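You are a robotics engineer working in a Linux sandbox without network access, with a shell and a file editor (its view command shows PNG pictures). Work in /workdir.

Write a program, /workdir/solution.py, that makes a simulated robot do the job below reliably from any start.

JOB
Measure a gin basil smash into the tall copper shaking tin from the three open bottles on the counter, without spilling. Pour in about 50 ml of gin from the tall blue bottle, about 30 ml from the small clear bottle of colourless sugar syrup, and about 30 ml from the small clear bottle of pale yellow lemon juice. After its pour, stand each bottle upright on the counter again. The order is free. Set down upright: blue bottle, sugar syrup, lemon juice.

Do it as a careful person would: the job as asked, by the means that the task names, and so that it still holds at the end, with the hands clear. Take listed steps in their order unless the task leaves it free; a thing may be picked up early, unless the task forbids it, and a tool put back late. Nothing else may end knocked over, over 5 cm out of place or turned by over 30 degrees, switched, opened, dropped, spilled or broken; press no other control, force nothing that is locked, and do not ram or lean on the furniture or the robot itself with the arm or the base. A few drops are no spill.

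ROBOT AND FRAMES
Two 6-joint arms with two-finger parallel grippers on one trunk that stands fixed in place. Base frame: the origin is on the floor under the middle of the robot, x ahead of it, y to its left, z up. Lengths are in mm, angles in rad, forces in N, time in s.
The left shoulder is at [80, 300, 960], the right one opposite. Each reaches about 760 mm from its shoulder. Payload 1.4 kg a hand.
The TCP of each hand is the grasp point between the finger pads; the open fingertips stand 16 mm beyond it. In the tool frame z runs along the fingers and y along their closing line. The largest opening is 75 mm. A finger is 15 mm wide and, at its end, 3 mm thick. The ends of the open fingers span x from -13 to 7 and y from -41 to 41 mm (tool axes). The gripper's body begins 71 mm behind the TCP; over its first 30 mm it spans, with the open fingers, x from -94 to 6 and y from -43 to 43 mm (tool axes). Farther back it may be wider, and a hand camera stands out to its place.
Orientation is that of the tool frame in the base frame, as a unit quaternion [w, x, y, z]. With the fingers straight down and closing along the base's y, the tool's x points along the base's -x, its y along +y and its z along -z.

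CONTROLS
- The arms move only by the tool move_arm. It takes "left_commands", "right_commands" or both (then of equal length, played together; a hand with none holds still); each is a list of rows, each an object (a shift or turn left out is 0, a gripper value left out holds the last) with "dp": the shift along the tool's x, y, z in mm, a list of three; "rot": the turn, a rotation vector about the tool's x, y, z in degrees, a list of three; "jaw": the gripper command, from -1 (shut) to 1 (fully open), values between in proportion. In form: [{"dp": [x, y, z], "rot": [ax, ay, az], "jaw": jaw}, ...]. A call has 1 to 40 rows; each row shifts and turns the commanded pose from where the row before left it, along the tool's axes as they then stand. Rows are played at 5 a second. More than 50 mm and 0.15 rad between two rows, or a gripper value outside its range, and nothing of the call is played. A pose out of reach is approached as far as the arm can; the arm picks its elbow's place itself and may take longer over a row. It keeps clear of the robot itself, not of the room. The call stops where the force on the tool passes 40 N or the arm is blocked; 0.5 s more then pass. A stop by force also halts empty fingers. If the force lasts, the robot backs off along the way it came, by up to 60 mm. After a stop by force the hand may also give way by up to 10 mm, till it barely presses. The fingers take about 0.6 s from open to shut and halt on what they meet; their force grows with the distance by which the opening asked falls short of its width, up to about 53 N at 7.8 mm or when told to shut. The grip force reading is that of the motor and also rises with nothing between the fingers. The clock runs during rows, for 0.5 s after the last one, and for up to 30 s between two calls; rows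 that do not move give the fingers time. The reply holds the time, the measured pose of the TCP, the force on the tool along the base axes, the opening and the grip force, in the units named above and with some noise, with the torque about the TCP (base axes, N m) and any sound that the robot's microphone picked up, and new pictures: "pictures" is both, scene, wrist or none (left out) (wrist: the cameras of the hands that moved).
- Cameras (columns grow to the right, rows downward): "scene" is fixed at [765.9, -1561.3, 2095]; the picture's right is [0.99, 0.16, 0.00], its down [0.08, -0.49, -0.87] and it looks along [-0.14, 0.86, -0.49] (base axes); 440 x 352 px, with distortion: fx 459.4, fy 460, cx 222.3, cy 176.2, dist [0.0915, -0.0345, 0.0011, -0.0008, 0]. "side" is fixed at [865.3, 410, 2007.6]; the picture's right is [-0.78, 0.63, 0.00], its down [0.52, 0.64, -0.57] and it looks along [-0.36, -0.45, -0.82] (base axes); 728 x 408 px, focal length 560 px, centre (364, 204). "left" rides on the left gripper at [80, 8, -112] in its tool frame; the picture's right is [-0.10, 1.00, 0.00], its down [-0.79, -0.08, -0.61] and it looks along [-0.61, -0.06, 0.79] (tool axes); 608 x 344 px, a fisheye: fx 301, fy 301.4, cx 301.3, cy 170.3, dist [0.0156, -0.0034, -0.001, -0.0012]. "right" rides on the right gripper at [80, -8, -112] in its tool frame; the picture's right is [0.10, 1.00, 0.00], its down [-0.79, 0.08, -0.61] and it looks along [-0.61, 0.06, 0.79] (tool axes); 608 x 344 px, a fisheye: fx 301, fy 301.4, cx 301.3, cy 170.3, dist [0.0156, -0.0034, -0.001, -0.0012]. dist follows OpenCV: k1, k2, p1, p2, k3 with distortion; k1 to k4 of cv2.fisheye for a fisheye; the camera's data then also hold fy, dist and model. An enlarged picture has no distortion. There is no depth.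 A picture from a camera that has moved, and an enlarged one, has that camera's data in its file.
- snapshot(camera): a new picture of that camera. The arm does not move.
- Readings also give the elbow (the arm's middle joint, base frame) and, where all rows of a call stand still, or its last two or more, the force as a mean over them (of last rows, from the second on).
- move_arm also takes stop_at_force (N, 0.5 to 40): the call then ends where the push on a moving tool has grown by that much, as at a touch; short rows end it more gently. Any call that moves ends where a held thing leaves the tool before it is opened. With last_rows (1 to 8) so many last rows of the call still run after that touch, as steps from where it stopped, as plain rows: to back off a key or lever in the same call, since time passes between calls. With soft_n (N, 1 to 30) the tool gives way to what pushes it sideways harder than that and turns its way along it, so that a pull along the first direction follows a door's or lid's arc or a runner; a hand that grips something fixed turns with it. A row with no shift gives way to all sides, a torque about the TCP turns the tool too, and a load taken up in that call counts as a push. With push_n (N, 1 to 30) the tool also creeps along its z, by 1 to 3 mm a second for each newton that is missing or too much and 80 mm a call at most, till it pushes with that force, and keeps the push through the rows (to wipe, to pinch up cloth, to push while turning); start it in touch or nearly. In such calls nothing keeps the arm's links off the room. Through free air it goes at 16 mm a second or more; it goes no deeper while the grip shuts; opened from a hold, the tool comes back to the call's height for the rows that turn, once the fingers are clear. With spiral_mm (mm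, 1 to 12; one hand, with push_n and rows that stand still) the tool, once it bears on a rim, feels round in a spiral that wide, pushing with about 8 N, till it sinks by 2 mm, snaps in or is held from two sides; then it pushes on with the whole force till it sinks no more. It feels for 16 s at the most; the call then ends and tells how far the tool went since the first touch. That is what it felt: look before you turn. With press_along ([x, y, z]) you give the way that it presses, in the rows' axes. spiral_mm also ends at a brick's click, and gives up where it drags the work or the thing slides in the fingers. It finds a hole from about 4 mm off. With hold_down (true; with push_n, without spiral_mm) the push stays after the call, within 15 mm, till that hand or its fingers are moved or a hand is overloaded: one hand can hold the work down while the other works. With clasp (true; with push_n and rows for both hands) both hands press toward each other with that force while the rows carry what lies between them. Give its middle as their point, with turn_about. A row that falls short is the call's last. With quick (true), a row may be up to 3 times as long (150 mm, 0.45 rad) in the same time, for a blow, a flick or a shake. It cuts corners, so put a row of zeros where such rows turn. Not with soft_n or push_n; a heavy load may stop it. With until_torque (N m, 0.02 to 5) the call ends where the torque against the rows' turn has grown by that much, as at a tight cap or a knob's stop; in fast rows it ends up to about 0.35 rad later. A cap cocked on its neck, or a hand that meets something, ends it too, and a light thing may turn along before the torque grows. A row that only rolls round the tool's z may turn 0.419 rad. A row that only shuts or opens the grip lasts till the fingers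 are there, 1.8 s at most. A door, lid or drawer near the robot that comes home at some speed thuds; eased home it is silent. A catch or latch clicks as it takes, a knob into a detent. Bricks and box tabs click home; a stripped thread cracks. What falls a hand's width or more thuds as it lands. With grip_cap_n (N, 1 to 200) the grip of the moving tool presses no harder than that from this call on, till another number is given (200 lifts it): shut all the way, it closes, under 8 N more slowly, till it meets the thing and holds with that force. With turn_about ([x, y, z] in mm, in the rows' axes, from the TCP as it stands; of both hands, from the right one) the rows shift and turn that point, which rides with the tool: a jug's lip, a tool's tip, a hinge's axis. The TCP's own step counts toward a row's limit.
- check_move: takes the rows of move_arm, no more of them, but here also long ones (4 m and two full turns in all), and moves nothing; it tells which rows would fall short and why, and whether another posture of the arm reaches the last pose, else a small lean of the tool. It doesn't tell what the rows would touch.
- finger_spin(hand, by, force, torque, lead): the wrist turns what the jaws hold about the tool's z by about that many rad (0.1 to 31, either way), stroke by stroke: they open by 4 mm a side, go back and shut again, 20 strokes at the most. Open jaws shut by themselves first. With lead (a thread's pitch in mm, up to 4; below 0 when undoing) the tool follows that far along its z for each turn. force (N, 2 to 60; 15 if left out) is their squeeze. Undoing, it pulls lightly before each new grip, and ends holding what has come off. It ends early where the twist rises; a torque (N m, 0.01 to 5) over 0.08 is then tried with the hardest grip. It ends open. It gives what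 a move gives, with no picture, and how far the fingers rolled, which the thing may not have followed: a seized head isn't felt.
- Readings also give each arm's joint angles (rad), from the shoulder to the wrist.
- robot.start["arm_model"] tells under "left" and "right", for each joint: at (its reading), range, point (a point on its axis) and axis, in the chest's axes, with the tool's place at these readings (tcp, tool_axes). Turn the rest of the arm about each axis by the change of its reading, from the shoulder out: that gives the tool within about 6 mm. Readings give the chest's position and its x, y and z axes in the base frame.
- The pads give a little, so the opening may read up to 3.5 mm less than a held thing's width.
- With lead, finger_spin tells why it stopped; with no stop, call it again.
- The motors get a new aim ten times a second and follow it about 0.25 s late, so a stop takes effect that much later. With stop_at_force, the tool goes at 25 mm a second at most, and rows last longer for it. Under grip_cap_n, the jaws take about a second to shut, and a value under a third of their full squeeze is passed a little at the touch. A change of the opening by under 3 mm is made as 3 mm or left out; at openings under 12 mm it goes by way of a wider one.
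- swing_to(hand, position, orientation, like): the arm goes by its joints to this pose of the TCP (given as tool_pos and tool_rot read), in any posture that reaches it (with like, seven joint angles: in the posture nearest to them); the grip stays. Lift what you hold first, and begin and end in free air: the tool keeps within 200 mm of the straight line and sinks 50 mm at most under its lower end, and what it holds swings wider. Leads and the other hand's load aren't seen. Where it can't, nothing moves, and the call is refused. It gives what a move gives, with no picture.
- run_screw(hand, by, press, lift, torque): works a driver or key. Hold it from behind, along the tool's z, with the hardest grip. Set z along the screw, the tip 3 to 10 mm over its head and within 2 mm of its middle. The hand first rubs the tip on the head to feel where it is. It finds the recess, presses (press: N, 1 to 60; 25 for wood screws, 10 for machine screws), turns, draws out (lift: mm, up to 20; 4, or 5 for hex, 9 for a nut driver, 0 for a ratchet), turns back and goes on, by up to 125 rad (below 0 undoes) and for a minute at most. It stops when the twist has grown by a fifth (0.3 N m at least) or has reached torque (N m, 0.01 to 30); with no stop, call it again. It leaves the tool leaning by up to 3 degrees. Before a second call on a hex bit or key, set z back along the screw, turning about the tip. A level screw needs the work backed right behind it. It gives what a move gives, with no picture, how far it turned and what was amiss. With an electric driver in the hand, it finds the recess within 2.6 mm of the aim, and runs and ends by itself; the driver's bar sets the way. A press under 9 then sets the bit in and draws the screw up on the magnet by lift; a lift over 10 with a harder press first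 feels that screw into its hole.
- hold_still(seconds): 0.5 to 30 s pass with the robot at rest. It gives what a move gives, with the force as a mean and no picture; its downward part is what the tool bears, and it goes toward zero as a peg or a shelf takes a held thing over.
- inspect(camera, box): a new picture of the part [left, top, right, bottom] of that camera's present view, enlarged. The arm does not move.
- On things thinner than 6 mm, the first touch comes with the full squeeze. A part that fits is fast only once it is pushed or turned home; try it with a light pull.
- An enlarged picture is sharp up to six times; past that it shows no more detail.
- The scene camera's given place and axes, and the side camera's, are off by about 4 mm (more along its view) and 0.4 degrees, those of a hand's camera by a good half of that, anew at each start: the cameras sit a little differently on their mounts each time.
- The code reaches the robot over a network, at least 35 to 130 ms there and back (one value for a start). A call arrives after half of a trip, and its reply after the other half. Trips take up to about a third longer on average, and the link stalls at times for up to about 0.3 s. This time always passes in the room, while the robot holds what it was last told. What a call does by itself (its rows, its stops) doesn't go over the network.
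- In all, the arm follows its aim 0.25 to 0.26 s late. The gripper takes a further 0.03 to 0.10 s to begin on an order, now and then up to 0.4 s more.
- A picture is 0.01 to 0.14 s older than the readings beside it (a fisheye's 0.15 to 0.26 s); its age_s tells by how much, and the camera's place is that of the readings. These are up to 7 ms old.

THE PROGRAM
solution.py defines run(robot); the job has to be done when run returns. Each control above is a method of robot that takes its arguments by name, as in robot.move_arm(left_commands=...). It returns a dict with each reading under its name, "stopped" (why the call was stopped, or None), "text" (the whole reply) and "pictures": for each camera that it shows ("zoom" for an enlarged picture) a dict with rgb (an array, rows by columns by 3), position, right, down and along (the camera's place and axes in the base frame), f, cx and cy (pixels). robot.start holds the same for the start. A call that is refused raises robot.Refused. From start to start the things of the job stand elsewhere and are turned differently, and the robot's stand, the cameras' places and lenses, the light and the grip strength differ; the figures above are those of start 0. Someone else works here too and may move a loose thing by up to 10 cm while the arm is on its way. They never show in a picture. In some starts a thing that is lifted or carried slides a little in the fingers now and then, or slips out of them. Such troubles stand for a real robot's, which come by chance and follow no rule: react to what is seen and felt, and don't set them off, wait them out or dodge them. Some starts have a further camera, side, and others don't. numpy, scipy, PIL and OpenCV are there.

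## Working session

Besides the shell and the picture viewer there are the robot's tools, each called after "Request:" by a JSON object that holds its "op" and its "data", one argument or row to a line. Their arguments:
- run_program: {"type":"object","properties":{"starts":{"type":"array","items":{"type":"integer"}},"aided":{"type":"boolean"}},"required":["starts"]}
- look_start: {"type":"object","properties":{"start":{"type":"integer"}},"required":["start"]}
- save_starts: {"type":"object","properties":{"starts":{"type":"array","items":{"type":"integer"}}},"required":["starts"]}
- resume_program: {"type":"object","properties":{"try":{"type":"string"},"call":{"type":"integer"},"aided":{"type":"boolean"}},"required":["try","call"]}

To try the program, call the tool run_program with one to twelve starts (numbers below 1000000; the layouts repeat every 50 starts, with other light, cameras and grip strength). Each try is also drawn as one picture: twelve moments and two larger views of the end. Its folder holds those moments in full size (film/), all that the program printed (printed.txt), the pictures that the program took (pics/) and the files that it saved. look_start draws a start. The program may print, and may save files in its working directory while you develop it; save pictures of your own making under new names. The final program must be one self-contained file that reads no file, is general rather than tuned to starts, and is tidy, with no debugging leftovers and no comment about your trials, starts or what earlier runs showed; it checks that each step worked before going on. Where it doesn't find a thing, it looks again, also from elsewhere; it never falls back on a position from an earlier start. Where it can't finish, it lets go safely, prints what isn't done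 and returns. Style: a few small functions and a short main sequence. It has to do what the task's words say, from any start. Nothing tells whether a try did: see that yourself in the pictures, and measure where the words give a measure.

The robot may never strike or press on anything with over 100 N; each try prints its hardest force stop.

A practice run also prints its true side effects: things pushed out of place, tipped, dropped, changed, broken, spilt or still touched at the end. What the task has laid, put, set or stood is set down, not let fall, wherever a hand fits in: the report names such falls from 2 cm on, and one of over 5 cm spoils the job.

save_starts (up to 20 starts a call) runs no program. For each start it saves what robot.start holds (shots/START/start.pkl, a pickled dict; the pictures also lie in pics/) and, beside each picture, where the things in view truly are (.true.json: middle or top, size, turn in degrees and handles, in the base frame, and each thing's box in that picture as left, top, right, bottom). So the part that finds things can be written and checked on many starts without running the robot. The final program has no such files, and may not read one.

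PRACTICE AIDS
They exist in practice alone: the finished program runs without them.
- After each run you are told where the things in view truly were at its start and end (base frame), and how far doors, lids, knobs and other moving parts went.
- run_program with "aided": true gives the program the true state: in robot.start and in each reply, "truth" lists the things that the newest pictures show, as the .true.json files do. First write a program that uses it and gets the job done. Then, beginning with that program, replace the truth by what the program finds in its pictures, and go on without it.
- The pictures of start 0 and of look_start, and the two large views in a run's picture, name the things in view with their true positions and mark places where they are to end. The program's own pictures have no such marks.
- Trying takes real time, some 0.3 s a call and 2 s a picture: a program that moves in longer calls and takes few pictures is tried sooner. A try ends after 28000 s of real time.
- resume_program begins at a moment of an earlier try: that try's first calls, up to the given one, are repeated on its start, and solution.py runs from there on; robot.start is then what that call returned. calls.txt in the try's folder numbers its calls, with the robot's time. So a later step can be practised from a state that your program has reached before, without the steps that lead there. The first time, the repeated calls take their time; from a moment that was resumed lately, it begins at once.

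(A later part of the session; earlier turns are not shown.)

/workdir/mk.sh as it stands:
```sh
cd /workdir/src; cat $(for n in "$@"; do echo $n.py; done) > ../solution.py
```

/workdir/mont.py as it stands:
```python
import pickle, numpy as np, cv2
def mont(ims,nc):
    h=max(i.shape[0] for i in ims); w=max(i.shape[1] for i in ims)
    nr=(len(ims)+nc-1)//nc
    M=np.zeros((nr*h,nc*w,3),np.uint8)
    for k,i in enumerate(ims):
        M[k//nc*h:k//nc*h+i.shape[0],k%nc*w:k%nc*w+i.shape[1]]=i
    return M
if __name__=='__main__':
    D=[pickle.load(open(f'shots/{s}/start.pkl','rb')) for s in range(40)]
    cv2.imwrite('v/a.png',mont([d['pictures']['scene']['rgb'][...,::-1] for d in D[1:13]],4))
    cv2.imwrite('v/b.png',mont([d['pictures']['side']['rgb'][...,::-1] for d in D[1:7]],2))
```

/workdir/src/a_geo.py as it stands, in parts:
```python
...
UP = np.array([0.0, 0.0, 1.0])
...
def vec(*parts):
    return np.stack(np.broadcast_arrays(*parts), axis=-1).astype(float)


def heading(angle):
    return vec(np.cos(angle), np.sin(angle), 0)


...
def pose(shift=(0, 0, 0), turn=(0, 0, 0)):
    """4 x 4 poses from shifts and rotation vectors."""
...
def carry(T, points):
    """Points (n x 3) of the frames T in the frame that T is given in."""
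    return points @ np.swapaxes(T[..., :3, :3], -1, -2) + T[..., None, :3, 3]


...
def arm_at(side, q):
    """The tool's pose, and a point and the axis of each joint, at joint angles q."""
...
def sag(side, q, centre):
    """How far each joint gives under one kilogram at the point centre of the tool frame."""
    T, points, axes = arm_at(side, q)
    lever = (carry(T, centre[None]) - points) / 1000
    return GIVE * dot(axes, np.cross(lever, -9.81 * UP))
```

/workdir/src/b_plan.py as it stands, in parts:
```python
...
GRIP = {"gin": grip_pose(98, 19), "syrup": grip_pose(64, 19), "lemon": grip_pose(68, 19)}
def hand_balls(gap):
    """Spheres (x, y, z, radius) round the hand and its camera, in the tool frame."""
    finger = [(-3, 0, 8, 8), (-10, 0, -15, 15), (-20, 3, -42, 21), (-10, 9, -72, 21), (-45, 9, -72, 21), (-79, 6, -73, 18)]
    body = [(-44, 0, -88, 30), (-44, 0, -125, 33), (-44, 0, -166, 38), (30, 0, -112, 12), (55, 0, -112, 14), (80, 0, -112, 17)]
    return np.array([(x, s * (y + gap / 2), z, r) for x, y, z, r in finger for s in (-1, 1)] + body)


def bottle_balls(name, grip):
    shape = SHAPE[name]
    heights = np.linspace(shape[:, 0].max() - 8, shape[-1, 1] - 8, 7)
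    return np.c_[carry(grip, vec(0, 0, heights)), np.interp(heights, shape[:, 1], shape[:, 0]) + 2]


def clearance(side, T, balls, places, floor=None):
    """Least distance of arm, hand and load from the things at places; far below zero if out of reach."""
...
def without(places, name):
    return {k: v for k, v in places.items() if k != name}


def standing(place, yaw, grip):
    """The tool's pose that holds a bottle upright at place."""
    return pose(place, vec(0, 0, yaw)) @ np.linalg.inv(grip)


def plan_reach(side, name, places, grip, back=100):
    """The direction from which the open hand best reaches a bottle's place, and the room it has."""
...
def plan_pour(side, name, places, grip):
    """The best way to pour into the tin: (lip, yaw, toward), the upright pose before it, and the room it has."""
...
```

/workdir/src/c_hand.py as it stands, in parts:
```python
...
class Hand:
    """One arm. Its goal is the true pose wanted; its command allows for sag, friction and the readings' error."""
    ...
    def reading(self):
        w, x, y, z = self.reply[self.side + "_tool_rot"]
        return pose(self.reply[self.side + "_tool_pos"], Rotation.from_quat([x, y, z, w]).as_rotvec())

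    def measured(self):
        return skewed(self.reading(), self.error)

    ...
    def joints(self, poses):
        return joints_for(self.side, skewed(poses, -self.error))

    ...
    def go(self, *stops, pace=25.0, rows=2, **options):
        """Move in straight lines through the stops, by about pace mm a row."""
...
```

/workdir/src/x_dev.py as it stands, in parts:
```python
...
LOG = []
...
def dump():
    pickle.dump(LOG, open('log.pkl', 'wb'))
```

```bash
cd /workdir && sed -n 12,20p runs/015_start7/calls.txt | tr '\n' ';'; cat > src/x_t.py <<'E'
def run(robot):
    robot.start = dict(robot.hold_still(seconds=0.5), pictures={})
    name = 'gin'; grip = GRIP[name]; side = 'right'
    P = {'gin': np.array([479, 122, 940.]), 'tin': np.array([608, 32, 940.]), 'syrup': np.array([514, -119, 940.]), 'lemon': np.array([657, 150, 940.])}
    yaw, _ = plan_reach(side, name, P, grip)
    way, ready, _ = plan_pour(side, name, P, grip)
    h = Hand(robot, side); h.error = np.r_[np.radians([.4, 3.2]), -4]; h.centre = carry(grip, vec(0, 0, [100]))[0]; h.load = .6
    h.goal = ready; q = h.joints(ready); h.command = arm_at(side, q - .6 * sag(side, q, h.centre))[0]
    print((h.measured() - ready)[:3, 3])
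    def at(lift, back=0, turn=0): return standing(P[name] + lift * UP - back * heading(yaw), yaw + turn, grip)
    def resync(T):
        q = h.joints(T); h.load = .6; h.goal = T
        h.command = arm_at(side, q - .6 * sag(side, q, h.centre))[0]
        h.reply = robot.swing_to(hand=side, position=h.command[:3, 3].tolist(), orientation=np.roll(Rotation.from_matrix(h.command[:3, :3]).as_quat(), 1).tolist())
    h.go(at(190, 30))
    rng = np.random.default_rng(1)
    for k in range(30):
        while True:
            T = at(rng.uniform(110, 150), rng.uniform(0, 80), rng.uniform(-.3, .3))
            if min(clearance(side, pose(z * UP) @ T, np.r_[hand_balls(60), bottle_balls(name, grip)], without(P, name)) for z in (-80, 20, 60)) > 10: break
        d = rng.choice([-25, 25]); stage = 0
        try:
            h.go(pose(d * UP) @ T); stage = 1; h.go(T, pace=8); stage = 2
            rec = dict(cmd=h.command, read=h.reading(), F=h.reply[side + '_contact_force'], M=h.reply[side + '_moment'], d=d)
            h.go(T); LOG.append(dict(rec, ok=1))
        except Trouble as e:
            if stage == 2: LOG.append(dict(rec, ok=0))
            else: print('early', k, stage, d)
            resync(pose(20 * UP) @ T)
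        dump()
E
sh mk.sh a_geo b_plan c_hand d_cam e_fit x_dev x_t
```

```text
12 24.6 s snapshot;13 26.9 s move_arm;14 27.0 s snapshot;15 31.2 s move_arm;16 31.3 s snapshot;17 31.5 s inspect;18 35.8 s move_arm;19 36.8 s move_arm;20 40.3 s move_arm;
```

```bash
cd /workdir && ls && cat mk.sh && cat src/a_geo.py src/b_plan.py
```

```text
__pycache__
dev.py
fake.py
grid.py
lay.py
lib.py
mk.sh
mont.py
pics
runs
shots
solution.py
src
start0
t1.py
t2.py
t3.py
t4.py
t_plan.py
tab.py
v
cd /workdir/src; cat $(for n in "$@"; do echo $n.py; done) > ../solution.py
import cv2
import numpy as np
from scipy.sparse.csgraph import shortest_path
from scipy.spatial.transform import Rotation

UP = np.array([0.0, 0.0, 1.0])
COUNTER = 940.0                      # height of the counter top
CLUTTER = 150.0                      # height of the glassware at the back of the counter
SHOULDER = {"left": np.array([60.0, 300.0, 960.0]), "right": np.array([60.0, -300.0, 960.0])}

# Outlines as (radius, height), in mm.
SHAPE = {"gin": np.array([(27.5, 0), (32.2, 5), (32.2, 139), (14.6, 217), (13, 281)]),
         "syrup": np.array([(24.5, 0), (29, 5), (29, 84.5), (14.4, 142), (13.1, 197)]),
         "lemon": np.array([(24.5, 0), (29, 5), (29, 102.5), (14.3, 145), (13.4, 197)]),
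         "tin": np.array([(29, 0), (31, 3), (38.4, 110), (43.2, 175)])}
BORE = {"gin": (29.7, 7.7), "syrup": (26.5, 7.7), "lemon": (26.5, 7.7)}     # the liquid's radius, and the height of its floor
MASS = {"gin": 0.6, "syrup": 0.33, "lemon": 0.33}
DOSE = {"gin": 50.0, "syrup": 30.0, "lemon": 30.0}

# The arm: link lengths, the wrist's centre in the tool frame, joint limits and give (rad per N m).
UPPER, FORE, FORE_BEND, WRIST_LINK = 264.0, 252.2, 0.240, 74.0
WRIST = np.array([-44.0, 0.0, -166.4])
LOW = np.radians([-140, -78, 27, -74, 8, -112])
HIGH = np.radians([140, 112, 170, 84, 172, 112])
GIVE = 1 / np.array([80.0, 80.0, 70.0, 10.0, 10.0, 10.0])


# ---------------------------------------------------------------- poses and kinematics

def unit(v):
    return v / np.linalg.norm(v, axis=-1, keepdims=True)


def dot(a, b):
    return np.sum(a * b, axis=-1)


def vec(*parts):
    return np.stack(np.broadcast_arrays(*parts), axis=-1).astype(float)


def heading(angle):
    return vec(np.cos(angle), np.sin(angle), 0)


def bearing(v):
    return np.arctan2(v[..., 1], v[..., 0])


def pose(shift=(0, 0, 0), turn=(0, 0, 0)):
    """4 x 4 poses from shifts and rotation vectors."""
    shift, turn = np.broadcast_arrays(np.asarray(shift, float), np.asarray(turn, float))
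    T = np.zeros(shift.shape[:-1] + (4, 4))
    T[..., :3, :3] = Rotation.from_rotvec(turn.reshape(-1, 3).copy()).as_matrix().reshape(shift.shape + (3,))
    T[..., :3, 3], T[..., 3, 3] = shift, 1
    return T


def turn_of(T):
    return Rotation.from_matrix(T[..., :3, :3].reshape(-1, 3, 3)).as_rotvec().reshape(T.shape[:-2] + (3,))


def carry(T, points):
    """Points (n x 3) of the frames T in the frame that T is given in."""
    return points @ np.swapaxes(T[..., :3, :3], -1, -2) + T[..., None, :3, 3]


def between(A, B, n):
    """n evenly spaced poses after A, up to B."""
    s = np.linspace(0, 1, n + 1)[1:, None]
    T = A[..., None, :, :] @ pose(turn=s * turn_of(np.linalg.inv(A) @ B)[..., None, :])
    T[..., :3, 3] = (1 - s) * A[..., None, :3, 3] + s * B[..., None, :3, 3]
    return T


def joints_for(side, T):
    """Joint angles, elbow up, for tool poses; NaN where out of reach."""
    w = carry(T, WRIST[None])[..., 0, :] - SHOULDER[side]
    out, z = heading(bearing(w)), T[..., :3, 2]
    left = np.cross(UP, out)
    link = unit(z - left * dot(z, left)[..., None])
    axis = np.cross(left, link)
    p = w - WRIST_LINK * link - 20 * out
    far, rise = np.linalg.norm(p, axis=-1), np.arctan2(p[..., 2], dot(p, out))
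    with np.errstate(invalid="ignore"):
        upper = rise + np.arccos((UPPER ** 2 + far ** 2 - FORE ** 2) / (2 * UPPER * far))
        fore = rise - np.arccos((FORE ** 2 + far ** 2 - UPPER ** 2) / (2 * FORE * far)) - FORE_BEND
    return vec(bearing(w), np.pi / 2 - upper, upper - fore, fore - np.arctan2(link[..., 2], dot(link, out)),
               np.arccos(dot(z, left)), np.arctan2(-dot(T[..., :3, 1], axis), dot(T[..., :3, 0], axis)))


def arm_at(side, q):
    """The tool's pose, and a point and the axis of each joint, at joint angles q."""
    out = heading(q[..., 0])
    left = np.cross(UP, out)
    def sloping(a):
        return np.cos(a)[..., None] * out - np.sin(a)[..., None] * UP
    slope = q[..., 1] + q[..., 2] - np.pi / 2
    top = SHOULDER[side] + 20 * out
    elbow = top + UPPER * sloping(q[..., 1] - np.pi / 2)
    end, link = elbow + FORE * sloping(slope - FORE_BEND), sloping(slope + q[..., 3])
    wrist, axis = end + WRIST_LINK * link, np.cross(left, link)
    z = np.sin(q[..., 4, None]) * link + np.cos(q[..., 4, None]) * left
    T = pose(wrist)
    T[..., :3, :3] = np.stack([axis, np.cross(z, axis), z], axis=-1)
    T = T @ pose(turn=vec(0, 0, q[..., 5])) @ pose(-WRIST)
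    points = np.stack([top - 20 * out, top, elbow, end, wrist, wrist], axis=-2)
    return T, points, np.stack([UP + 0 * out, left, left, left, axis, z], axis=-2)


def sag(side, q, centre):
    """How far each joint gives under one kilogram at the point centre of the tool frame."""
    T, points, axes = arm_at(side, q)
    lever = (carry(T, centre[None]) - points) / 1000
    return GIVE * dot(axes, np.cross(lever, -9.81 * UP))


# ---------------------------------------------------------------- planning

def grip_pose(height, pitch):
    """A bottle's frame (origin at its foot, z up its axis, x away from the hand) in the tool frame."""
    return pose(turn=[0, -np.radians(90 + pitch), 0]) @ pose([-3, 0, -height])


GRIP = {"gin": grip_pose(98, 19), "syrup": grip_pose(64, 19), "lemon": grip_pose(68, 19)}


def hand_balls(gap):
    """Spheres (x, y, z, radius) round the hand and its camera, in the tool frame."""
    finger = [(-3, 0, 8, 8), (-10, 0, -15, 15), (-20, 3, -42, 21), (-10, 9, -72, 21), (-45, 9, -72, 21), (-79, 6, -73, 18)]
    body = [(-44, 0, -88, 30), (-44, 0, -125, 33), (-44, 0, -166, 38), (30, 0, -112, 12), (55, 0, -112, 14), (80, 0, -112, 17)]
    return np.array([(x, s * (y + gap / 2), z, r) for x, y, z, r in finger for s in (-1, 1)] + body)


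def bottle_balls(name, grip):
    shape = SHAPE[name]
    heights = np.linspace(shape[:, 0].max() - 8, shape[-1, 1] - 8, 7)
    return np.c_[carry(grip, vec(0, 0, heights)), np.interp(heights, shape[:, 1], shape[:, 0]) + 2]


def clearance(side, T, balls, places, floor=None):
    """Least distance of arm, hand and load from the things at places; far below zero if out of reach."""
    q = joints_for(side, T)
    reachable = np.all((q > LOW) & (q < HIGH), axis=-1)
    links = arm_at(side, np.nan_to_num(q))[1]
    arm = np.array([(0, 0, 0, 1, 0, 0), (0, 0, 0.25, 0.75, 0, 0), (0, 0, 0.5, 0.5, 0, 0), (0, 0, 0.75, 0.25, 0, 0)]) @ links
    points = np.concatenate([carry(T, balls[:, :3]), arm], axis=-2) - COUNTER * UP
    radii = np.r_[balls[:, 3], 48, 40, 40, 40]
    free = np.full(points.shape[:-1], 500.0)
    for name, place in places.items():
        shape = SHAPE[name]
        away = np.linalg.norm(points[..., :2] - place[:2], axis=-1)
        columns = [(44, 175)] if name == "tin" else [(shape[2, 0], shape[2, 1] + 15), ((shape[2, 0] + shape[3, 0]) / 2, shape[3, 1] - 10), shape[4]]
        for radius, top in columns:
            free = np.minimum(free, np.hypot(np.maximum(away - radius, 0), np.maximum(points[..., 2] - top, 0)))
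    if floor is not None:
        free = np.minimum(free, np.hypot(np.maximum(floor - points[..., 0], 0), np.maximum(points[..., 2] - CLUTTER, 0)) + 20)
    return np.where(reachable, (free - radii).min(axis=-1), -1000.0)


def without(places, name):
    return {k: v for k, v in places.items() if k != name}


def standing(place, yaw, grip):
    """The tool's pose that holds a bottle upright at place."""
    return pose(place, vec(0, 0, yaw)) @ np.linalg.inv(grip)


def plan_reach(side, name, places, grip, back=100):
    """The direction from which the open hand best reaches a bottle's place, and the room it has."""
    swerve = np.radians(np.arange(-55, 56, 5))
    yaw = bearing(places[name] - SHOULDER[side]) + swerve
    line = places[name] - heading(yaw)[:, None] * np.linspace(-4, back, 5)[:, None]
    room = clearance(side, standing(line, yaw[:, None], grip), hand_balls(75), without(places, name)).min(axis=-1)
    best = np.argmax(np.minimum(room, 45) - 12 * swerve ** 2)
    return yaw[best], room[best]


def tilted(name, grip, lip, yaw, toward, tilt):
    """The tool's pose that tilts a bottle toward a bearing, with the middle of its mouth at lip."""
    return pose(lip, np.cross(UP, heading(toward)) * np.asarray(tilt)[..., None]) @ standing(-SHAPE[name][-1, 1] * UP, yaw, grip)


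def plan_pour(side, name, places, grip):
    """The best way to pour into the tin: (lip, yaw, toward), the upright pose before it, and the room it has."""
    tin = places["tin"]
    swerve, way, rise, short = (a.ravel() for a in np.meshgrid(
        np.radians(np.arange(-50, 51, 10)), np.radians([-105, -90, -75, -60, 60, 75, 90, 105]), [50, 65, 80, 95], [10, 20]))
    yaw = bearing(tin - SHOULDER[side]) + swerve
    lip = tin + (175 + rise[:, None]) * UP - short[:, None] * heading(yaw + way)
    steps = np.stack([tilted(name, grip, lip, yaw, yaw + way, np.radians(t)) for t in (70, 84, 98)], axis=1)
    spot = steps[:, 1, :3, 3] - SHOULDER[side]
    spot = SHOULDER[side] + heading(bearing(spot)) * np.minimum(np.linalg.norm(spot[:, :2], axis=1), 540)[:, None]
    spot[:, 2] = COUNTER + CLUTTER + rise - 40
    ready = standing(spot, yaw, grip)
    path = np.concatenate([ready[:, None], between(ready, steps[:, 0], 4), steps[:, 1:]], axis=1)
    balls = np.r_[hand_balls(2 * SHAPE[name][2, 0]), bottle_balls(name, grip)]
    room = clearance(side, path, balls, without(places, name), floor=tin[0] + 50).min(axis=-1)
    best = np.argmax(np.minimum(room, 25) - 0.25 * rise - 0.4 * short - 8 * np.abs(way) - 3 * swerve ** 2)
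    return (lip[best], yaw[best], yaw[best] + way[best]), ready[best], room[best]


def plan_route(side, start, end, balls, places, grip):
    """Poses to pass through from start to end, by way of upright poses in front of the shoulder."""
    radius, yaw, lift = (a.ravel() for a in np.meshgrid([250, 340, 440], np.radians(np.arange(-50, 51, 20)), [50, 215]))
    spots = SHOULDER[side] * [1, 1, 0] + radius[:, None] * heading(yaw) + (COUNTER + lift[:, None]) * UP
    stops = np.concatenate([[start, end], standing(spots, yaw, grip)])
    a, b = np.triu_indices(len(stops), 1)
    paths = between(stops[a], stops[b], 8)[:, :-1]
    room = clearance(side, paths, balls, places, floor=600)
    cost = np.zeros((len(stops), len(stops)))
    cost[a, b] = 80 + np.linalg.norm(stops[a, :3, 3] - stops[b, :3, 3], axis=1) + (np.maximum(45 - room, 0) ** 2).sum(axis=1)
    previous = shortest_path(cost, directed=False, indices=1, return_predecessors=True)[1]
    route = [previous[0]]
    while route[-1] != 1:
        route.append(previous[route[-1]])
    return stops[route]
```

```bash
cd /workdir && cat src/c_hand.py src/d_cam.py src/e_fit.py src/x_dev.py
```

```text
# ---------------------------------------------------------------- moving a hand

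class Trouble(Exception):
    """A step did not work."""


def skewed(T, error):
    """Tool poses rolled, pitched and raised by the three parts of error."""
    out = pose(turn=error[1] * unit(np.cross(UP, T[..., :3, 2]))) @ T @ pose(turn=error[0] * UP)
    out[..., :3, 3] = T[..., :3, 3] + error[2] * UP
    return out


class Hand:
    """One arm. Its goal is the true pose wanted; its command allows for sag, friction and the readings' error."""

    def __init__(self, robot, side):
        self.robot, self.side, self.reply = robot, side, robot.start
        self.goal = self.command = self.reading()
        self.load, self.centre, self.trim, self.error = 0.0, np.zeros(3), np.zeros(6), np.zeros(3)

    def reading(self):
        w, x, y, z = self.reply[self.side + "_tool_rot"]
        return pose(self.reply[self.side + "_tool_pos"], Rotation.from_quat([x, y, z, w]).as_rotvec())

    def measured(self):
        return skewed(self.reading(), self.error)

    def gap(self):
        return self.reply[self.side + "_finger_gap"]

    def joints(self, poses):
        return joints_for(self.side, skewed(poses, -self.error))

    def play(self, commands, jaw=None):
        steps = np.linalg.inv(np.concatenate([[self.command], commands[:-1]])) @ commands
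        rows = [{"dp": s[:3, 3].tolist(), "rot": np.degrees(turn_of(s)).tolist()} for s in steps]
        if jaw is not None:
            rows[0]["jaw"] = jaw
        for first in range(0, len(rows), 40):
            self.reply = self.robot.move_arm(**{self.side + "_commands": rows[first:first + 40]})
            note(self.reply)
            if self.reply["stopped"]:
                self.goal, self.command = self.measured(), self.reading()
                self.load, self.trim = 0.0, np.zeros(6)
                raise Trouble(self.reply["stopped"])
        self.command = commands[-1]

    def follow(self, poses, load=None, trim=0.0, wait=0):
        """One row for each pose, while the load and the trim change evenly to their new values."""
        q = self.joints(np.asarray(poses))
        if np.isnan(q).any():
            raise Trouble("a pose is out of reach")
        load = self.load if load is None else load
        s = np.linspace(0, 1, len(q) + 1)[1:, None]
        q = q - (self.load + s * (load - self.load)) * sag(self.side, q, self.centre) + self.trim + s * (trim - self.trim)
        self.goal, self.load, self.trim = poses[-1], load, trim + np.zeros(6)
        self.play(arm_at(self.side, np.concatenate([q] + [q[-1:]] * wait))[0])

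    def go(self, *stops, pace=25.0, rows=2, **options):
        """Move in straight lines through the stops, by about pace mm a row."""
        poses = [self.goal]
        for stop in stops:
            step = np.linalg.inv(poses[-1]) @ stop
            length = max(np.linalg.norm(step[:3, 3]), 280 * np.linalg.norm(turn_of(step)))
            poses.extend(between(poses[-1], stop, max(rows, int(np.ceil(length / pace)))))
        self.follow(poses[1:], **options)

    def settle(self, within=1.5, tries=3):
        """Press on against the joints' friction till the tool is at its goal."""
        for _ in range(tries):
            if np.linalg.norm((self.measured() - self.goal)[:3, 3]) > within:
                lag = np.nan_to_num(self.joints(self.goal) - self.joints(self.measured()))
                self.go(self.goal, trim=np.clip(self.trim + lag, -0.06, 0.06))

    def set_jaw(self, jaw):
        self.play(np.array([self.command] * 4), jaw=jaw)

    def correct(self, seen):
        """Learn the readings' error from the pose at which a standing thing was seen; gives its true place."""
        in_tool = np.linalg.inv(self.measured()) @ seen
        self.goal = skewed(self.goal, -self.error)
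        ahead = self.goal[:3, 2]
        axes = np.c_[ahead, unit(np.cross(UP, ahead))]
        self.error[:2] += np.linalg.solve(axes[:2], np.cross(seen[:3, 2], UP)[:2])
        self.error[2] += COUNTER - (self.measured() @ in_tool)[2, 3]
        self.goal = skewed(self.goal, self.error)
        return (self.measured() @ in_tool)[:3, 3]

    def look(self, points):
        """An enlarged picture of the points from this hand's camera, with the camera's pose corrected."""
        lens = self.robot.start["pictures"][self.side]
        mount = np.linalg.inv(Hand(self.robot, self.side).reading()) @ view_of(lens)
        picture = enlarge(self.robot, self.side, placed(lens, self.measured() @ mount), points)
        return placed(picture, self.measured() @ np.linalg.inv(self.reading()) @ view_of(picture))


def home(side):
    yaw = np.radians(15 if side == "left" else -15)
    return standing(SHOULDER[side] * [1, 1, 0] + 240 * heading(yaw) + (COUNTER + 90) * UP, yaw, GRIP["syrup"])


# ---------------------------------------------------------------- seeing

def view_of(picture):
    """A picture's camera pose: x to the picture's right, y down, z along the view."""
    T = pose(picture["position"])
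    T[:3, :3] = np.column_stack([picture["right"], picture["down"], picture["along"]])
    return T


def project(picture, points):
    """Pixels of points in the base frame; the small lens terms beyond the first are left out."""
    p = (points - picture["position"]) @ view_of(picture)[:3, :3]
    off = np.maximum(np.hypot(p[..., 0], p[..., 1]), 1e-6)
    r = np.arctan2(off, p[..., 2]) if picture.get("model") == "fisheye" else off / np.maximum(p[..., 2], 1)
    r = r * (1 + picture.get("dist", [0])[0] * np.minimum(r, 1.5) ** 2)
    return p[..., :2] * (picture["f"] * r / off)[..., None] + [picture["cx"], picture["cy"]]


def placed(picture, T):
    return dict(picture, right=T[:3, 0], down=T[:3, 1], along=T[:3, 2], position=T[:3, 3])


def enlarge(robot, camera, lens, points):
    """An enlarged picture of the part of a camera's view that holds the points."""
    pixels, size = project(lens, points), lens["rgb"].shape[1::-1]
    low, high = np.clip(pixels.min(axis=0), 0, size).astype(int), np.clip(pixels.max(axis=0), 0, size).astype(int)
    if min(high - low) < 10:
        raise Trouble("the place is out of the camera's view")
    return robot.inspect(camera=camera, box=low.tolist() + high.tolist())["pictures"]["zoom"]


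def box_round(T, radius, low, high):
    return carry(T, vec(*np.meshgrid([-radius, radius], [-radius, radius], [low, (low + high) / 2, high])).reshape(-1, 3))


def circle(radius, height, angles):
    return vec(radius * np.cos(angles), radius * np.sin(angles), height)


def outline(name, eye, count=20):
    """Points on a thing's outline, and its direction there, for eyes (n x 3) in the thing's frame."""
    shape = SHAPE[name]
    h = np.tile(np.linspace(8, shape[-1, 1] - 4, count), 2)
    r = np.interp(h, shape[:, 1], shape[:, 0])
    slope = (np.interp(h + 2, shape[:, 1], shape[:, 0]) - np.interp(h - 2, shape[:, 1], shape[:, 0])) / 4
    facing, away, above = bearing(eye)[:, None], np.hypot(eye[:, :1], eye[:, 1:2]), eye[:, 2:]
    round_ = facing + np.repeat([1, -1], count) * np.arccos(np.clip((r + slope * (above - h)) / away, -1, 1))
    points, directions = [circle(r, h, round_)], [circle(slope, 1, round_)]
    near, far = facing + np.linspace(-1, 1, 8), facing + np.linspace(-1, 1, 8) + np.pi
    rings = [(shape[0], near), (shape[-1], np.where(above > shape[-1, 1], far, near)[:, 1:-1])]
    for ring, angles in rings + [(BORE[name], near) if name in BORE else (shape[-1], near)]:
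        points.append(circle(*ring, angles))
        directions.append(heading(angles + np.pi / 2))
    return np.concatenate(points, axis=1), np.concatenate(directions, axis=1)


def edge_maps(picture, length):
    """How clearly each pixel lies on a straight edge of that length, for each of 16 directions."""
    image = np.log(picture["rgb"].astype(np.float32) + 25) @ np.float32([[0.33, 0.5, 0.25], [0.33, -0.5, 0.25], [0.33, 0, -0.5]])
    image = cv2.GaussianBlur(image, (0, 0), 0.5 + length / 14)
    gx, gy = cv2.Sobel(image, -1, 1, 0), cv2.Sobel(image, -1, 0, 1)
    power = (gx ** 2 + gy ** 2).sum(axis=2)
    scale = np.sqrt(cv2.GaussianBlur(power, (0, 0), 1.5) + 2 * np.median(power) + 1e-4)[..., None]
    u, v = np.meshgrid(*[np.arange(-int(2 * length), int(2 * length) + 1)] * 2)
    maps = []
    for a in np.arange(16) * np.pi / 16:
        c, s = float(np.cos(a)), float(np.sin(a))
        kernel = np.exp(-((u * c + v * s) / length) ** 2 / 2 - (v * c - u * s) ** 2)
        maps.append(np.linalg.norm(cv2.filter2D((gy * c - gx * s) / scale, -1, kernel / kernel.sum()), axis=2))
    return np.array(maps)


def widen(maps, reach):
    """The maps with each edge spread over reach pixels, less what any direction would score there."""
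    if reach >= 1:
        disc = cv2.getStructuringElement(cv2.MORPH_ELLIPSE, (2 * int(reach) + 1,) * 2)
        maps = np.array([cv2.dilate(m, disc) for m in maps])
    maps = maps - np.median(maps[::2], axis=0)
    maps[:, [0, -1]] = maps[:, :, [0, -1]] = 0
    return maps


def trace(picture, name, T):
    """The pixels of a thing's outline at poses T, and its direction there."""
    points, directions = outline(name, carry(np.linalg.inv(T), np.array([picture["position"]]))[:, 0])
    pixels = project(picture, carry(T, points))
    return pixels, unit(project(picture, carry(T, points + directions)) - pixels)


def edge_score(maps, pixels, directions):
    turn = np.rint(bearing(directions) * len(maps) / np.pi).astype(int) % len(maps)
    u, v = np.moveaxis(np.clip(np.rint(pixels), 0, np.array(maps.shape[:0:-1]) - 1).astype(int), -1, 0)
    return maps[turn, v, u].mean(axis=-1)


def fit(picture, name, guess, pivot, bounds, count=10000, maps=None):
    """The pose at which a thing's outline fits a picture best, and how well. It differs from the guess by
    shifts along and turns (degrees) about the pivot's axes, within the bounds."""
    zoom = picture["f"] / np.linalg.norm(guess[:3, 3] + 80 * guess[:3, 2] - picture["position"])
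    if maps is None:
        maps = edge_maps(picture, np.clip(3.5 * zoom, 3, 10))
    def moved(x):
        return pivot @ pose(x[:, :3] * bounds[:3], np.radians(x[:, 3:] * bounds[3:])) @ np.linalg.inv(pivot) @ guess
    pixels, directions = trace(picture, name, moved(np.r_[np.zeros((1, 6)), 0.01 * np.eye(6)]))
    across = dot(pixels[1:] - pixels[0], directions[0, :, ::-1] * [1, -1]) / (0.01 * zoom)
    rng = np.random.default_rng(0)
    tries = rng.uniform(-1, 1, (count, 6))
    for reach in (2.5, 1.6, 1.0, 0.7, 0.45, 0.3, 0.15, 0.07, 0.03):
        scores = edge_score(widen(maps, reach * zoom), *trace(picture, name, moved(tries))) - 0.02 * dot(tries, tries)
        kept = tries[np.argsort(-scores)[:int(20 + 100 * reach)]]
        spread = np.linalg.inv(across @ across.T / across.shape[1] / (0.4 * reach + 0.03) ** 2 + 9 * np.eye(6))
        steps = rng.multivariate_normal(np.zeros(6), spread, 2000)
        tries = np.r_[kept, np.clip(kept[rng.integers(len(kept), size=2000)] + steps, -1, 1)]
    return moved(kept[:1])[0], scores.max()


def fit_standing(picture, name, place, doubt, **options):
    """The pose of a thing that stands within doubt of place, as a hand's camera sees it."""
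    facing = vec(0, 0, bearing(place - picture["position"]))
    return fit(picture, name, pose(place, facing), pose(picture["position"], facing), np.array([doubt, doubt, 14, 7, 9, 0]), **options)

import pickle, time
np.set_printoptions(precision=1, suppress=True, linewidth=200)
NAMES={'gin':'gin bottle','syrup':'sugar syrup bottle','lemon':'lemon juice bottle','tin':'copper tin'}
TRUE = {}
LOG = []
def note(r):
    extra = [l for l in r['text'].split('\n') if not any(w in l for w in ('_tool_', 'force:', '_moment', '_gap', '_joint', '_elbow', 'chest', 'joints allow', 'stops so far', 'taken', 'of its own', 'blocked')) and not l.startswith('t:')]
    if extra: print('   note', r.get('t'), extra)
    for t in r.get('truth', []):
        for k, n in NAMES.items():
            if t['name'] == n:
                TRUE[k] = t
def true_places():
    return {k: np.array(t['centre'][:2] + [COUNTER]) for k, t in TRUE.items()}
def keep(tag, picture, **more):
    if picture is not None:
        LOG.append(dict(tag=tag, pic=picture, true=dict(TRUE), **more))
def dump():
    pickle.dump(LOG, open('log.pkl', 'wb'))
```

```bash
cd /workdir && cat src/x_t.py src/x_pour.py t1.py lib.py; ls tries 2>/dev/null | tail -30
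```

```text
def run(robot):
    robot.start = dict(robot.hold_still(seconds=0.5), pictures={})
    name = 'gin'; grip = GRIP[name]; side = 'right'
    P = {'gin': np.array([479, 122, 940.]), 'tin': np.array([608, 32, 940.]), 'syrup': np.array([514, -119, 940.]), 'lemon': np.array([657, 150, 940.])}
    yaw, _ = plan_reach(side, name, P, grip)
    way, ready, _ = plan_pour(side, name, P, grip)
    h = Hand(robot, side); h.error = np.r_[np.radians([.4, 3.2]), -4]; h.centre = carry(grip, vec(0, 0, [100]))[0]; h.load = .6
    h.goal = ready; q = h.joints(ready); h.command = arm_at(side, q - .6 * sag(side, q, h.centre))[0]
    print((h.measured() - ready)[:3, 3])
    def at(lift, back=0, turn=0): return standing(P[name] + lift * UP - back * heading(yaw), yaw + turn, grip)
    def resync(T):
        q = h.joints(T); h.load = .6; h.goal = T
        h.command = arm_at(side, q - .6 * sag(side, q, h.centre))[0]
        h.reply = robot.swing_to(hand=side, position=h.command[:3, 3].tolist(), orientation=np.roll(Rotation.from_matrix(h.command[:3, :3]).as_quat(), 1).tolist())
    h.go(at(190, 30))
    rng = np.random.default_rng(1)
    for k in range(30):
        while True:
            T = at(rng.uniform(110, 150), rng.uniform(0, 80), rng.uniform(-.3, .3))
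            if min(clearance(side, pose(z * UP) @ T, np.r_[hand_balls(60), bottle_balls(name, grip)], without(P, name)) for z in (-80, 20, 60)) > 10: break
        d = rng.choice([-25, 25]); stage = 0
        try:
            h.go(pose(d * UP) @ T); stage = 1; h.go(T, pace=8); stage = 2
            rec = dict(cmd=h.command, read=h.reading(), F=h.reply[side + '_contact_force'], M=h.reply[side + '_moment'], d=d)
            h.go(T); LOG.append(dict(rec, ok=1))
        except Trouble as e:
            if stage == 2: LOG.append(dict(rec, ok=0))
            else: print('early', k, stage, d)
            resync(pose(20 * UP) @ T)
        dump()
def truth_line(h, name):
    note(h.robot.snapshot(camera='scene'))
    t = TRUE[name]; M = h.measured() @ GRIP[name]; c = carry(M, np.array([[0, 0, SHAPE[name][-1, 1] / 2]]))[0]
    return f"t {h.reply['t']} lag {(h.measured() - h.goal)[:3, 3]} true-model centre {np.array(t['centre']) - c} tilt true {t['tilt']} model {np.degrees(np.arccos(M[2, 2])):.1f} gap {h.gap()}"

def stand_look(h, name, P, doubt=20):
    pic = h.look(box_round(pose(P[name]), 45, -25, SHAPE[name][-1, 1] + 10))
    B, s = fit_standing(pic, name, P[name], doubt)
    keep('stand', pic, name=name, B=B, tool=h.measured())
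    old = P[name]; P[name] = h.correct(B)
    print('look', name, h.side, round(float(s), 2), P[name] - old, np.degrees(h.error[:2]), h.error[2])

def pick(h, name, P):
    grip = GRIP[name]
    yaw, room = plan_reach(h.side, name, P, grip)
    h.go(*plan_route(h.side, h.goal, standing(P[name] - 125 * heading(yaw), yaw, grip_pose(78, 23)), hand_balls(75), P, grip))
    stand_look(h, name, P)
    h.go(standing(P[name] - 45 * heading(yaw), yaw, grip)); h.settle()
    pic = h.look(box_round(pose(P[name]), 40, -10, 190))
    F = pose(P[name], vec(0, 0, yaw))
    B, s = fit(pic, name, F, F @ pose(70 * UP), np.array([8, 10, 5, 2, 2, 0]), 4000)
    keep('near', pic, name=name, B=B, tool=h.measured())
    print('near', round(float(s), 2), (np.linalg.inv(F) @ B @ pose(70 * UP))[:3, 3], np.degrees(turn_of(np.linalg.inv(F) @ B)))
    P[name] = np.r_[(B @ pose(70 * UP))[:2, 3], COUNTER]
    h.go(standing(P[name], yaw, grip), pace=10, trim=h.trim); h.settle()
    h.set_jaw(-1); print('closed', truth_line(h, name))
    h.centre = carry(grip, vec(0, 0, [100 if name == 'gin' else 72]))[0]
    h.go(pose(25 * UP) @ h.goal, load=MASS[name], rows=8); print('lifted', truth_line(h, name))
    return yaw

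def put(h, name, P, yaw):
    grip = GRIP[name]
    T = standing(P[name], yaw, grip)
    h.go(*plan_route(h.side, h.goal, pose(25 * UP) @ T, np.r_[hand_balls(60), bottle_balls(name, grip)], without(P, name), grip), pace=20); h.settle(3)
    h.go(T, load=0, rows=10); print('down', truth_line(h, name))
    h.set_jaw(1)
    h.go(standing(P[name] - 60 * heading(yaw), yaw, grip), standing(P[name] - 125 * heading(yaw), yaw, grip_pose(78, 23)), pace=15)
    stand_look(h, name, P)

def held_look(h, name, tag, **more):
    keep(tag, h.look(box_round(h.measured() @ GRIP[name], 30, 0, 170 if name == 'gin' else 130)), name=name, tool=h.measured(), t=h.reply['t'], **more)

def run(robot):
    note(robot.start)
    hands = {s: Hand(robot, s) for s in SHOULDER}
    P = true_places()
    try:
        for s, h in hands.items(): h.go(home(s))
        for name in DOSE:
            grip = GRIP[name]
            plans = {s: min(plan_reach(s, name, P, grip)[1], plan_pour(s, name, P, grip)[2]) for s in hands}
            s = max(plans, key=plans.get); h = hands[s]; print(name, plans)
            if plans[s] < 5: continue
            yaw = pick(h, name, P)
            way, ready, room = plan_pour(s, name, P, grip)
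            print('lip', way[0] - P['tin'], np.degrees(way[2] - way[1]))
            h.go(*plan_route(s, h.goal, ready, np.r_[hand_balls(60), bottle_balls(name, grip)], without(P, name), grip), pace=20, wait=8)
            print('ready', truth_line(h, name)); held_look(h, name, 'held')
            for tilt in TILTS[name]:
                arc = lambda a: tilted(name, grip, *way, np.radians(a))
                h.go(arc(70), pace=20); h.settle(3)
                h.follow(np.array([arc(a) for a in np.linspace(70, tilt, 11)[1:]]), trim=h.trim, wait=4)
                t0 = h.reply['t']
                keep('stream', enlarge(robot, 'scene', robot.start['pictures']['scene'], box_round(pose(way[0]), 80, -120, 40)), name=name)
                held_look(h, name, 'tilted', tilt=tilt)
                line = truth_line(h, name)
                h.follow(np.array([arc(a) for a in np.linspace(tilt, 70, 5)[1:]]), trim=h.trim)
                print(tilt, line, 'held', round(h.reply['t'] - t0 - 1.3, 1))
                h.go(ready, pace=20, wait=10); held_look(h, name, 'held', tilt=tilt)
            put(h, name, P, yaw)
            h.go(*plan_route(s, h.goal, home(s), hand_balls(75), P, grip))
    finally:
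        dump()
TILTS = {'gin': [78, 81, 84, 87, 90], 'syrup': [80, 83, 86, 89, 92], 'lemon': [80, 83, 86, 89, 92]}
from lib import *
exec(src('a_geo','b_plan'))
L=list(logs('021*'))[0][1]; R=[]
for e in L:
    D=np.linalg.inv(e['read'])@e['cmd']; dq=np.degrees(joints_for('left',e['read'])-joints_for('left',e['cmd']))
    R.append((np.linalg.norm(D[:3,3]),np.degrees(np.linalg.norm(turn_of(D))),dq[3],e['F'][2],np.linalg.norm(e['F']),np.linalg.norm(e['M'])*10,e['d'],e['ok']))
R=np.array(sorted(R)); 
for r in R: print(' '.join('%5.1f'%x for x in r[:6]),'down' if r[6]>0 else 'up  ','' if r[7] else 'BLOCK')
import pickle,glob,sys,cv2,numpy as np
from mont import mont
def src(*names):
    return ''.join(open('/workdir/src/'+n+'.py').read() for n in names)
def logs(pattern):
    for f in sorted(glob.glob('/workdir/runs/'+pattern+'/log.pkl'),key=lambda f:(f.split('/')[-2][:3],int(f.split('start')[1].split('/')[0]))):
        yield f.split('/')[-2],pickle.load(open(f,'rb'))
def save(ims,nc,name='a',scale=1):
    M=mont(ims,nc)
    if scale!=1: M=cv2.resize(M,None,fx=scale,fy=scale,interpolation=cv2.INTER_AREA)
    cv2.imwrite(f'/workdir/v/{name}.png',M[...,::-1])
def draw(G,pic,name,T,col=(255,0,0),im=None,gamma=.6):
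    if im is None: im=(255*(pic['rgb']/255.)**gamma).astype(np.uint8).copy()
    eye=G['carry'](np.linalg.inv(T),np.array([pic['position']]))
    p,d=G['outline'](name,eye,40)
    for u,v in G['project'](pic,G['carry'](T,p[0])):
        if abs(u)<5000 and abs(v)<5000: cv2.circle(im,(int(round(u)),int(round(v))),1,col,-1)
    return im
def truepose(G,e,name):
    c=np.array(e['true'][name]['centre'][:2]+[940.])
    return G['pose'](c,[0,0,G['bearing'](c-e['pic']['position'])])
np.set_printoptions(precision=1,suppress=True,linewidth=200)
def rectify(G,pic,T,top,k=4,w=45,gamma=.5,grid=True):
    """view on the silhouette surface: column = radius (signed) of the cylinder whose tangent this is"""
    eye=G['carry'](np.linalg.inv(T),np.array([pic['position']]))[0]
    r,h=np.meshgrid(np.arange(-w,w,1/k),np.arange(top+10,-15,-1/k))
    a=G['bearing'](eye)+np.arccos(r/np.hypot(*eye[:2]))*-1
    P=G['carry'](T,G['circle'](r,h,a).reshape(-1,3)); px=G['project'](pic,P).reshape(r.shape+(2,)).astype(np.float32)
    im=cv2.remap(pic['rgb'],px[...,0],px[...,1],cv2.INTER_CUBIC); im=(255*(im/255.)**gamma).astype(np.uint8)
    if grid:
        for y in range(0,int(top)+10,10):
            v=int((top+10-y)*k); im[v,::6]=(255,255,0); cv2.putText(im,str(y),(0,v),0,.35,(255,255,0))
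        for x in range(-40,41,10): im[::6,int((x+w)*k)]=(255,255,0)
    return im
```

```bash
cd /workdir && sh mk.sh a_geo b_plan c_hand d_cam e_fit x_dev x_t && ls runs && tail -5 runs/015_start7/calls.txt && sed -n 10,22p runs/015_start7/calls.txt | cut -c1-160
```

```text
003_start2
004_start2
005_start2
006_start2
007_start2
008_start2
009_start2
010_start2
011_start2
012_start3
013_start3
014_start0
014_start1
014_start10
014_start11
014_start2
014_start3
014_start4
014_start5
014_start6
014_start7
014_start8
014_start9
015_start3
015_start7
016_start3
017_start3
018_start3
019_start3
020_start3
021_start3
137 255.5 s snapshot
138 258.0 s move_arm
139 260.6 s move_arm
140 260.8 s inspect
141 266.3 s move_arm
10 22.8 s move_arm
11 24.4 s move_arm
12 24.6 s snapshot
13 26.9 s move_arm
14 27.0 s snapshot
15 31.2 s move_arm
16 31.3 s snapshot
17 31.5 s inspect
18 35.8 s move_arm
19 36.8 s move_arm
20 40.3 s move_arm
21 40.4 s inspect
22 40.5 s inspect
```

Request:
{"op": "resume_program", "data": {
  "try": "015_start7",
  "call": 17
}}

```text
start 7: the program ran to its end; ended at 156 s after 95 calls; force stops 0; side effects: gin f8 is still touched; picture: runs/022_start7/film.png
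truly, at the start (base frame, mm): gin bottle middle [479.0, 122.0, 1080.0], turned -92.0 degrees; copper tin middle [608.0, 32.0, 1028.0], turned 84.0 degrees; mixing counter top [740.0, -450.0, 940.0], turned -90.0 degrees; sugar syrup bottle middle [514.0, -119.0, 1038.0], turned 84.0 degrees; lemon juice bottle middle [657.0, 150.0, 1038.0], turned -2.0 degrees; spring strainer middle [500.0, -802.0, 950.0], turned -90.0 degrees
truly, at the end (base frame, mm): gin bottle middle [426.0, 71.0, 1209.0], turned -112.0 degrees; copper tin middle [608.0, 32.0, 1028.0], turned 84.0 degrees; mixing counter top [740.0, -450.0, 940.0], turned -90.0 degrees; sugar syrup bottle middle [514.0, -119.0, 1038.0], turned 84.0 degrees; lemon juice bottle middle [657.0, 150.0, 1038.0], turned -2.0 degrees; mixing glass middle [840.0, 75.0, 1014.0], turned -90.0 degrees; sugar syrup bottle cap middle [780.0, -120.0, 958.0], turned -90.0 degrees; lemon juice bottle cap middle [800.0, 250.0, 955.0], turned -90.0 degrees
[-0.8  1.7  6.1]
early 12 1 25
early 13 1 25
```

```bash
cd /workdir && sed -i "s/021\*/022*/; s/'left'/'right'/g" t1.py && python3 t1.py
```

```text
 57.3  10.1   6.2 -14.0  17.3   2.3 up   
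 57.8  10.2   6.2 -13.4  15.7   2.5 up   
 59.6  10.4   5.9 -10.5  12.1   2.1 up   
 59.8  10.5   6.2 -12.3  14.1   2.0 up   
 60.0  10.8   6.9 -10.5  11.8   2.9 up   
 60.8  10.4   6.2 -10.1  13.0   2.0 up   
 63.1  10.8   6.3 -10.7  11.7   2.1 up   
 63.5  10.6   6.0 -11.9  14.7   2.1 up   
 63.7  11.6   7.7  -2.7   6.0   0.9 down 
 64.1  10.8   6.1  -9.5  10.0   2.3 up   
 65.3  11.1   6.0 -12.6  15.7   2.6 up   
 65.6  12.0   8.2  -0.8   7.2   1.0 down 
 67.8  12.1   7.5  -1.2   6.7   0.8 down 
 68.6  12.0   8.0   0.1  10.4   0.9 down 
 69.0  12.2   7.4  -2.1   6.8   0.5 down 
 69.4  12.1   8.3   0.3   8.8   1.3 down BLOCK
 69.7  12.5   8.3  -0.9   7.0   0.1 down 
 70.0  12.2   8.0  -1.6   8.0   0.5 down 
 70.5  12.3   7.6  -1.3   6.9   0.8 down 
 71.1  12.4   7.9  -0.9   9.9   0.5 down 
 71.2  11.3   5.4  -8.4   8.8   1.7 up   
 71.2  12.4   7.3  -1.0   9.0   0.7 down 
 71.3  12.4   7.6  -1.7   6.7   0.5 down 
 71.5  12.2   7.7   1.2  12.9   0.9 down 
 72.2  12.4   7.5  -0.1   8.7   0.7 down 
 72.6  12.4   7.9  -1.2   7.8   0.4 down BLOCK
 73.8  12.5   7.4  -0.6   6.7   0.1 down 
 73.9  12.6   7.8  -1.5   8.7   0.8 down BLOCK
```

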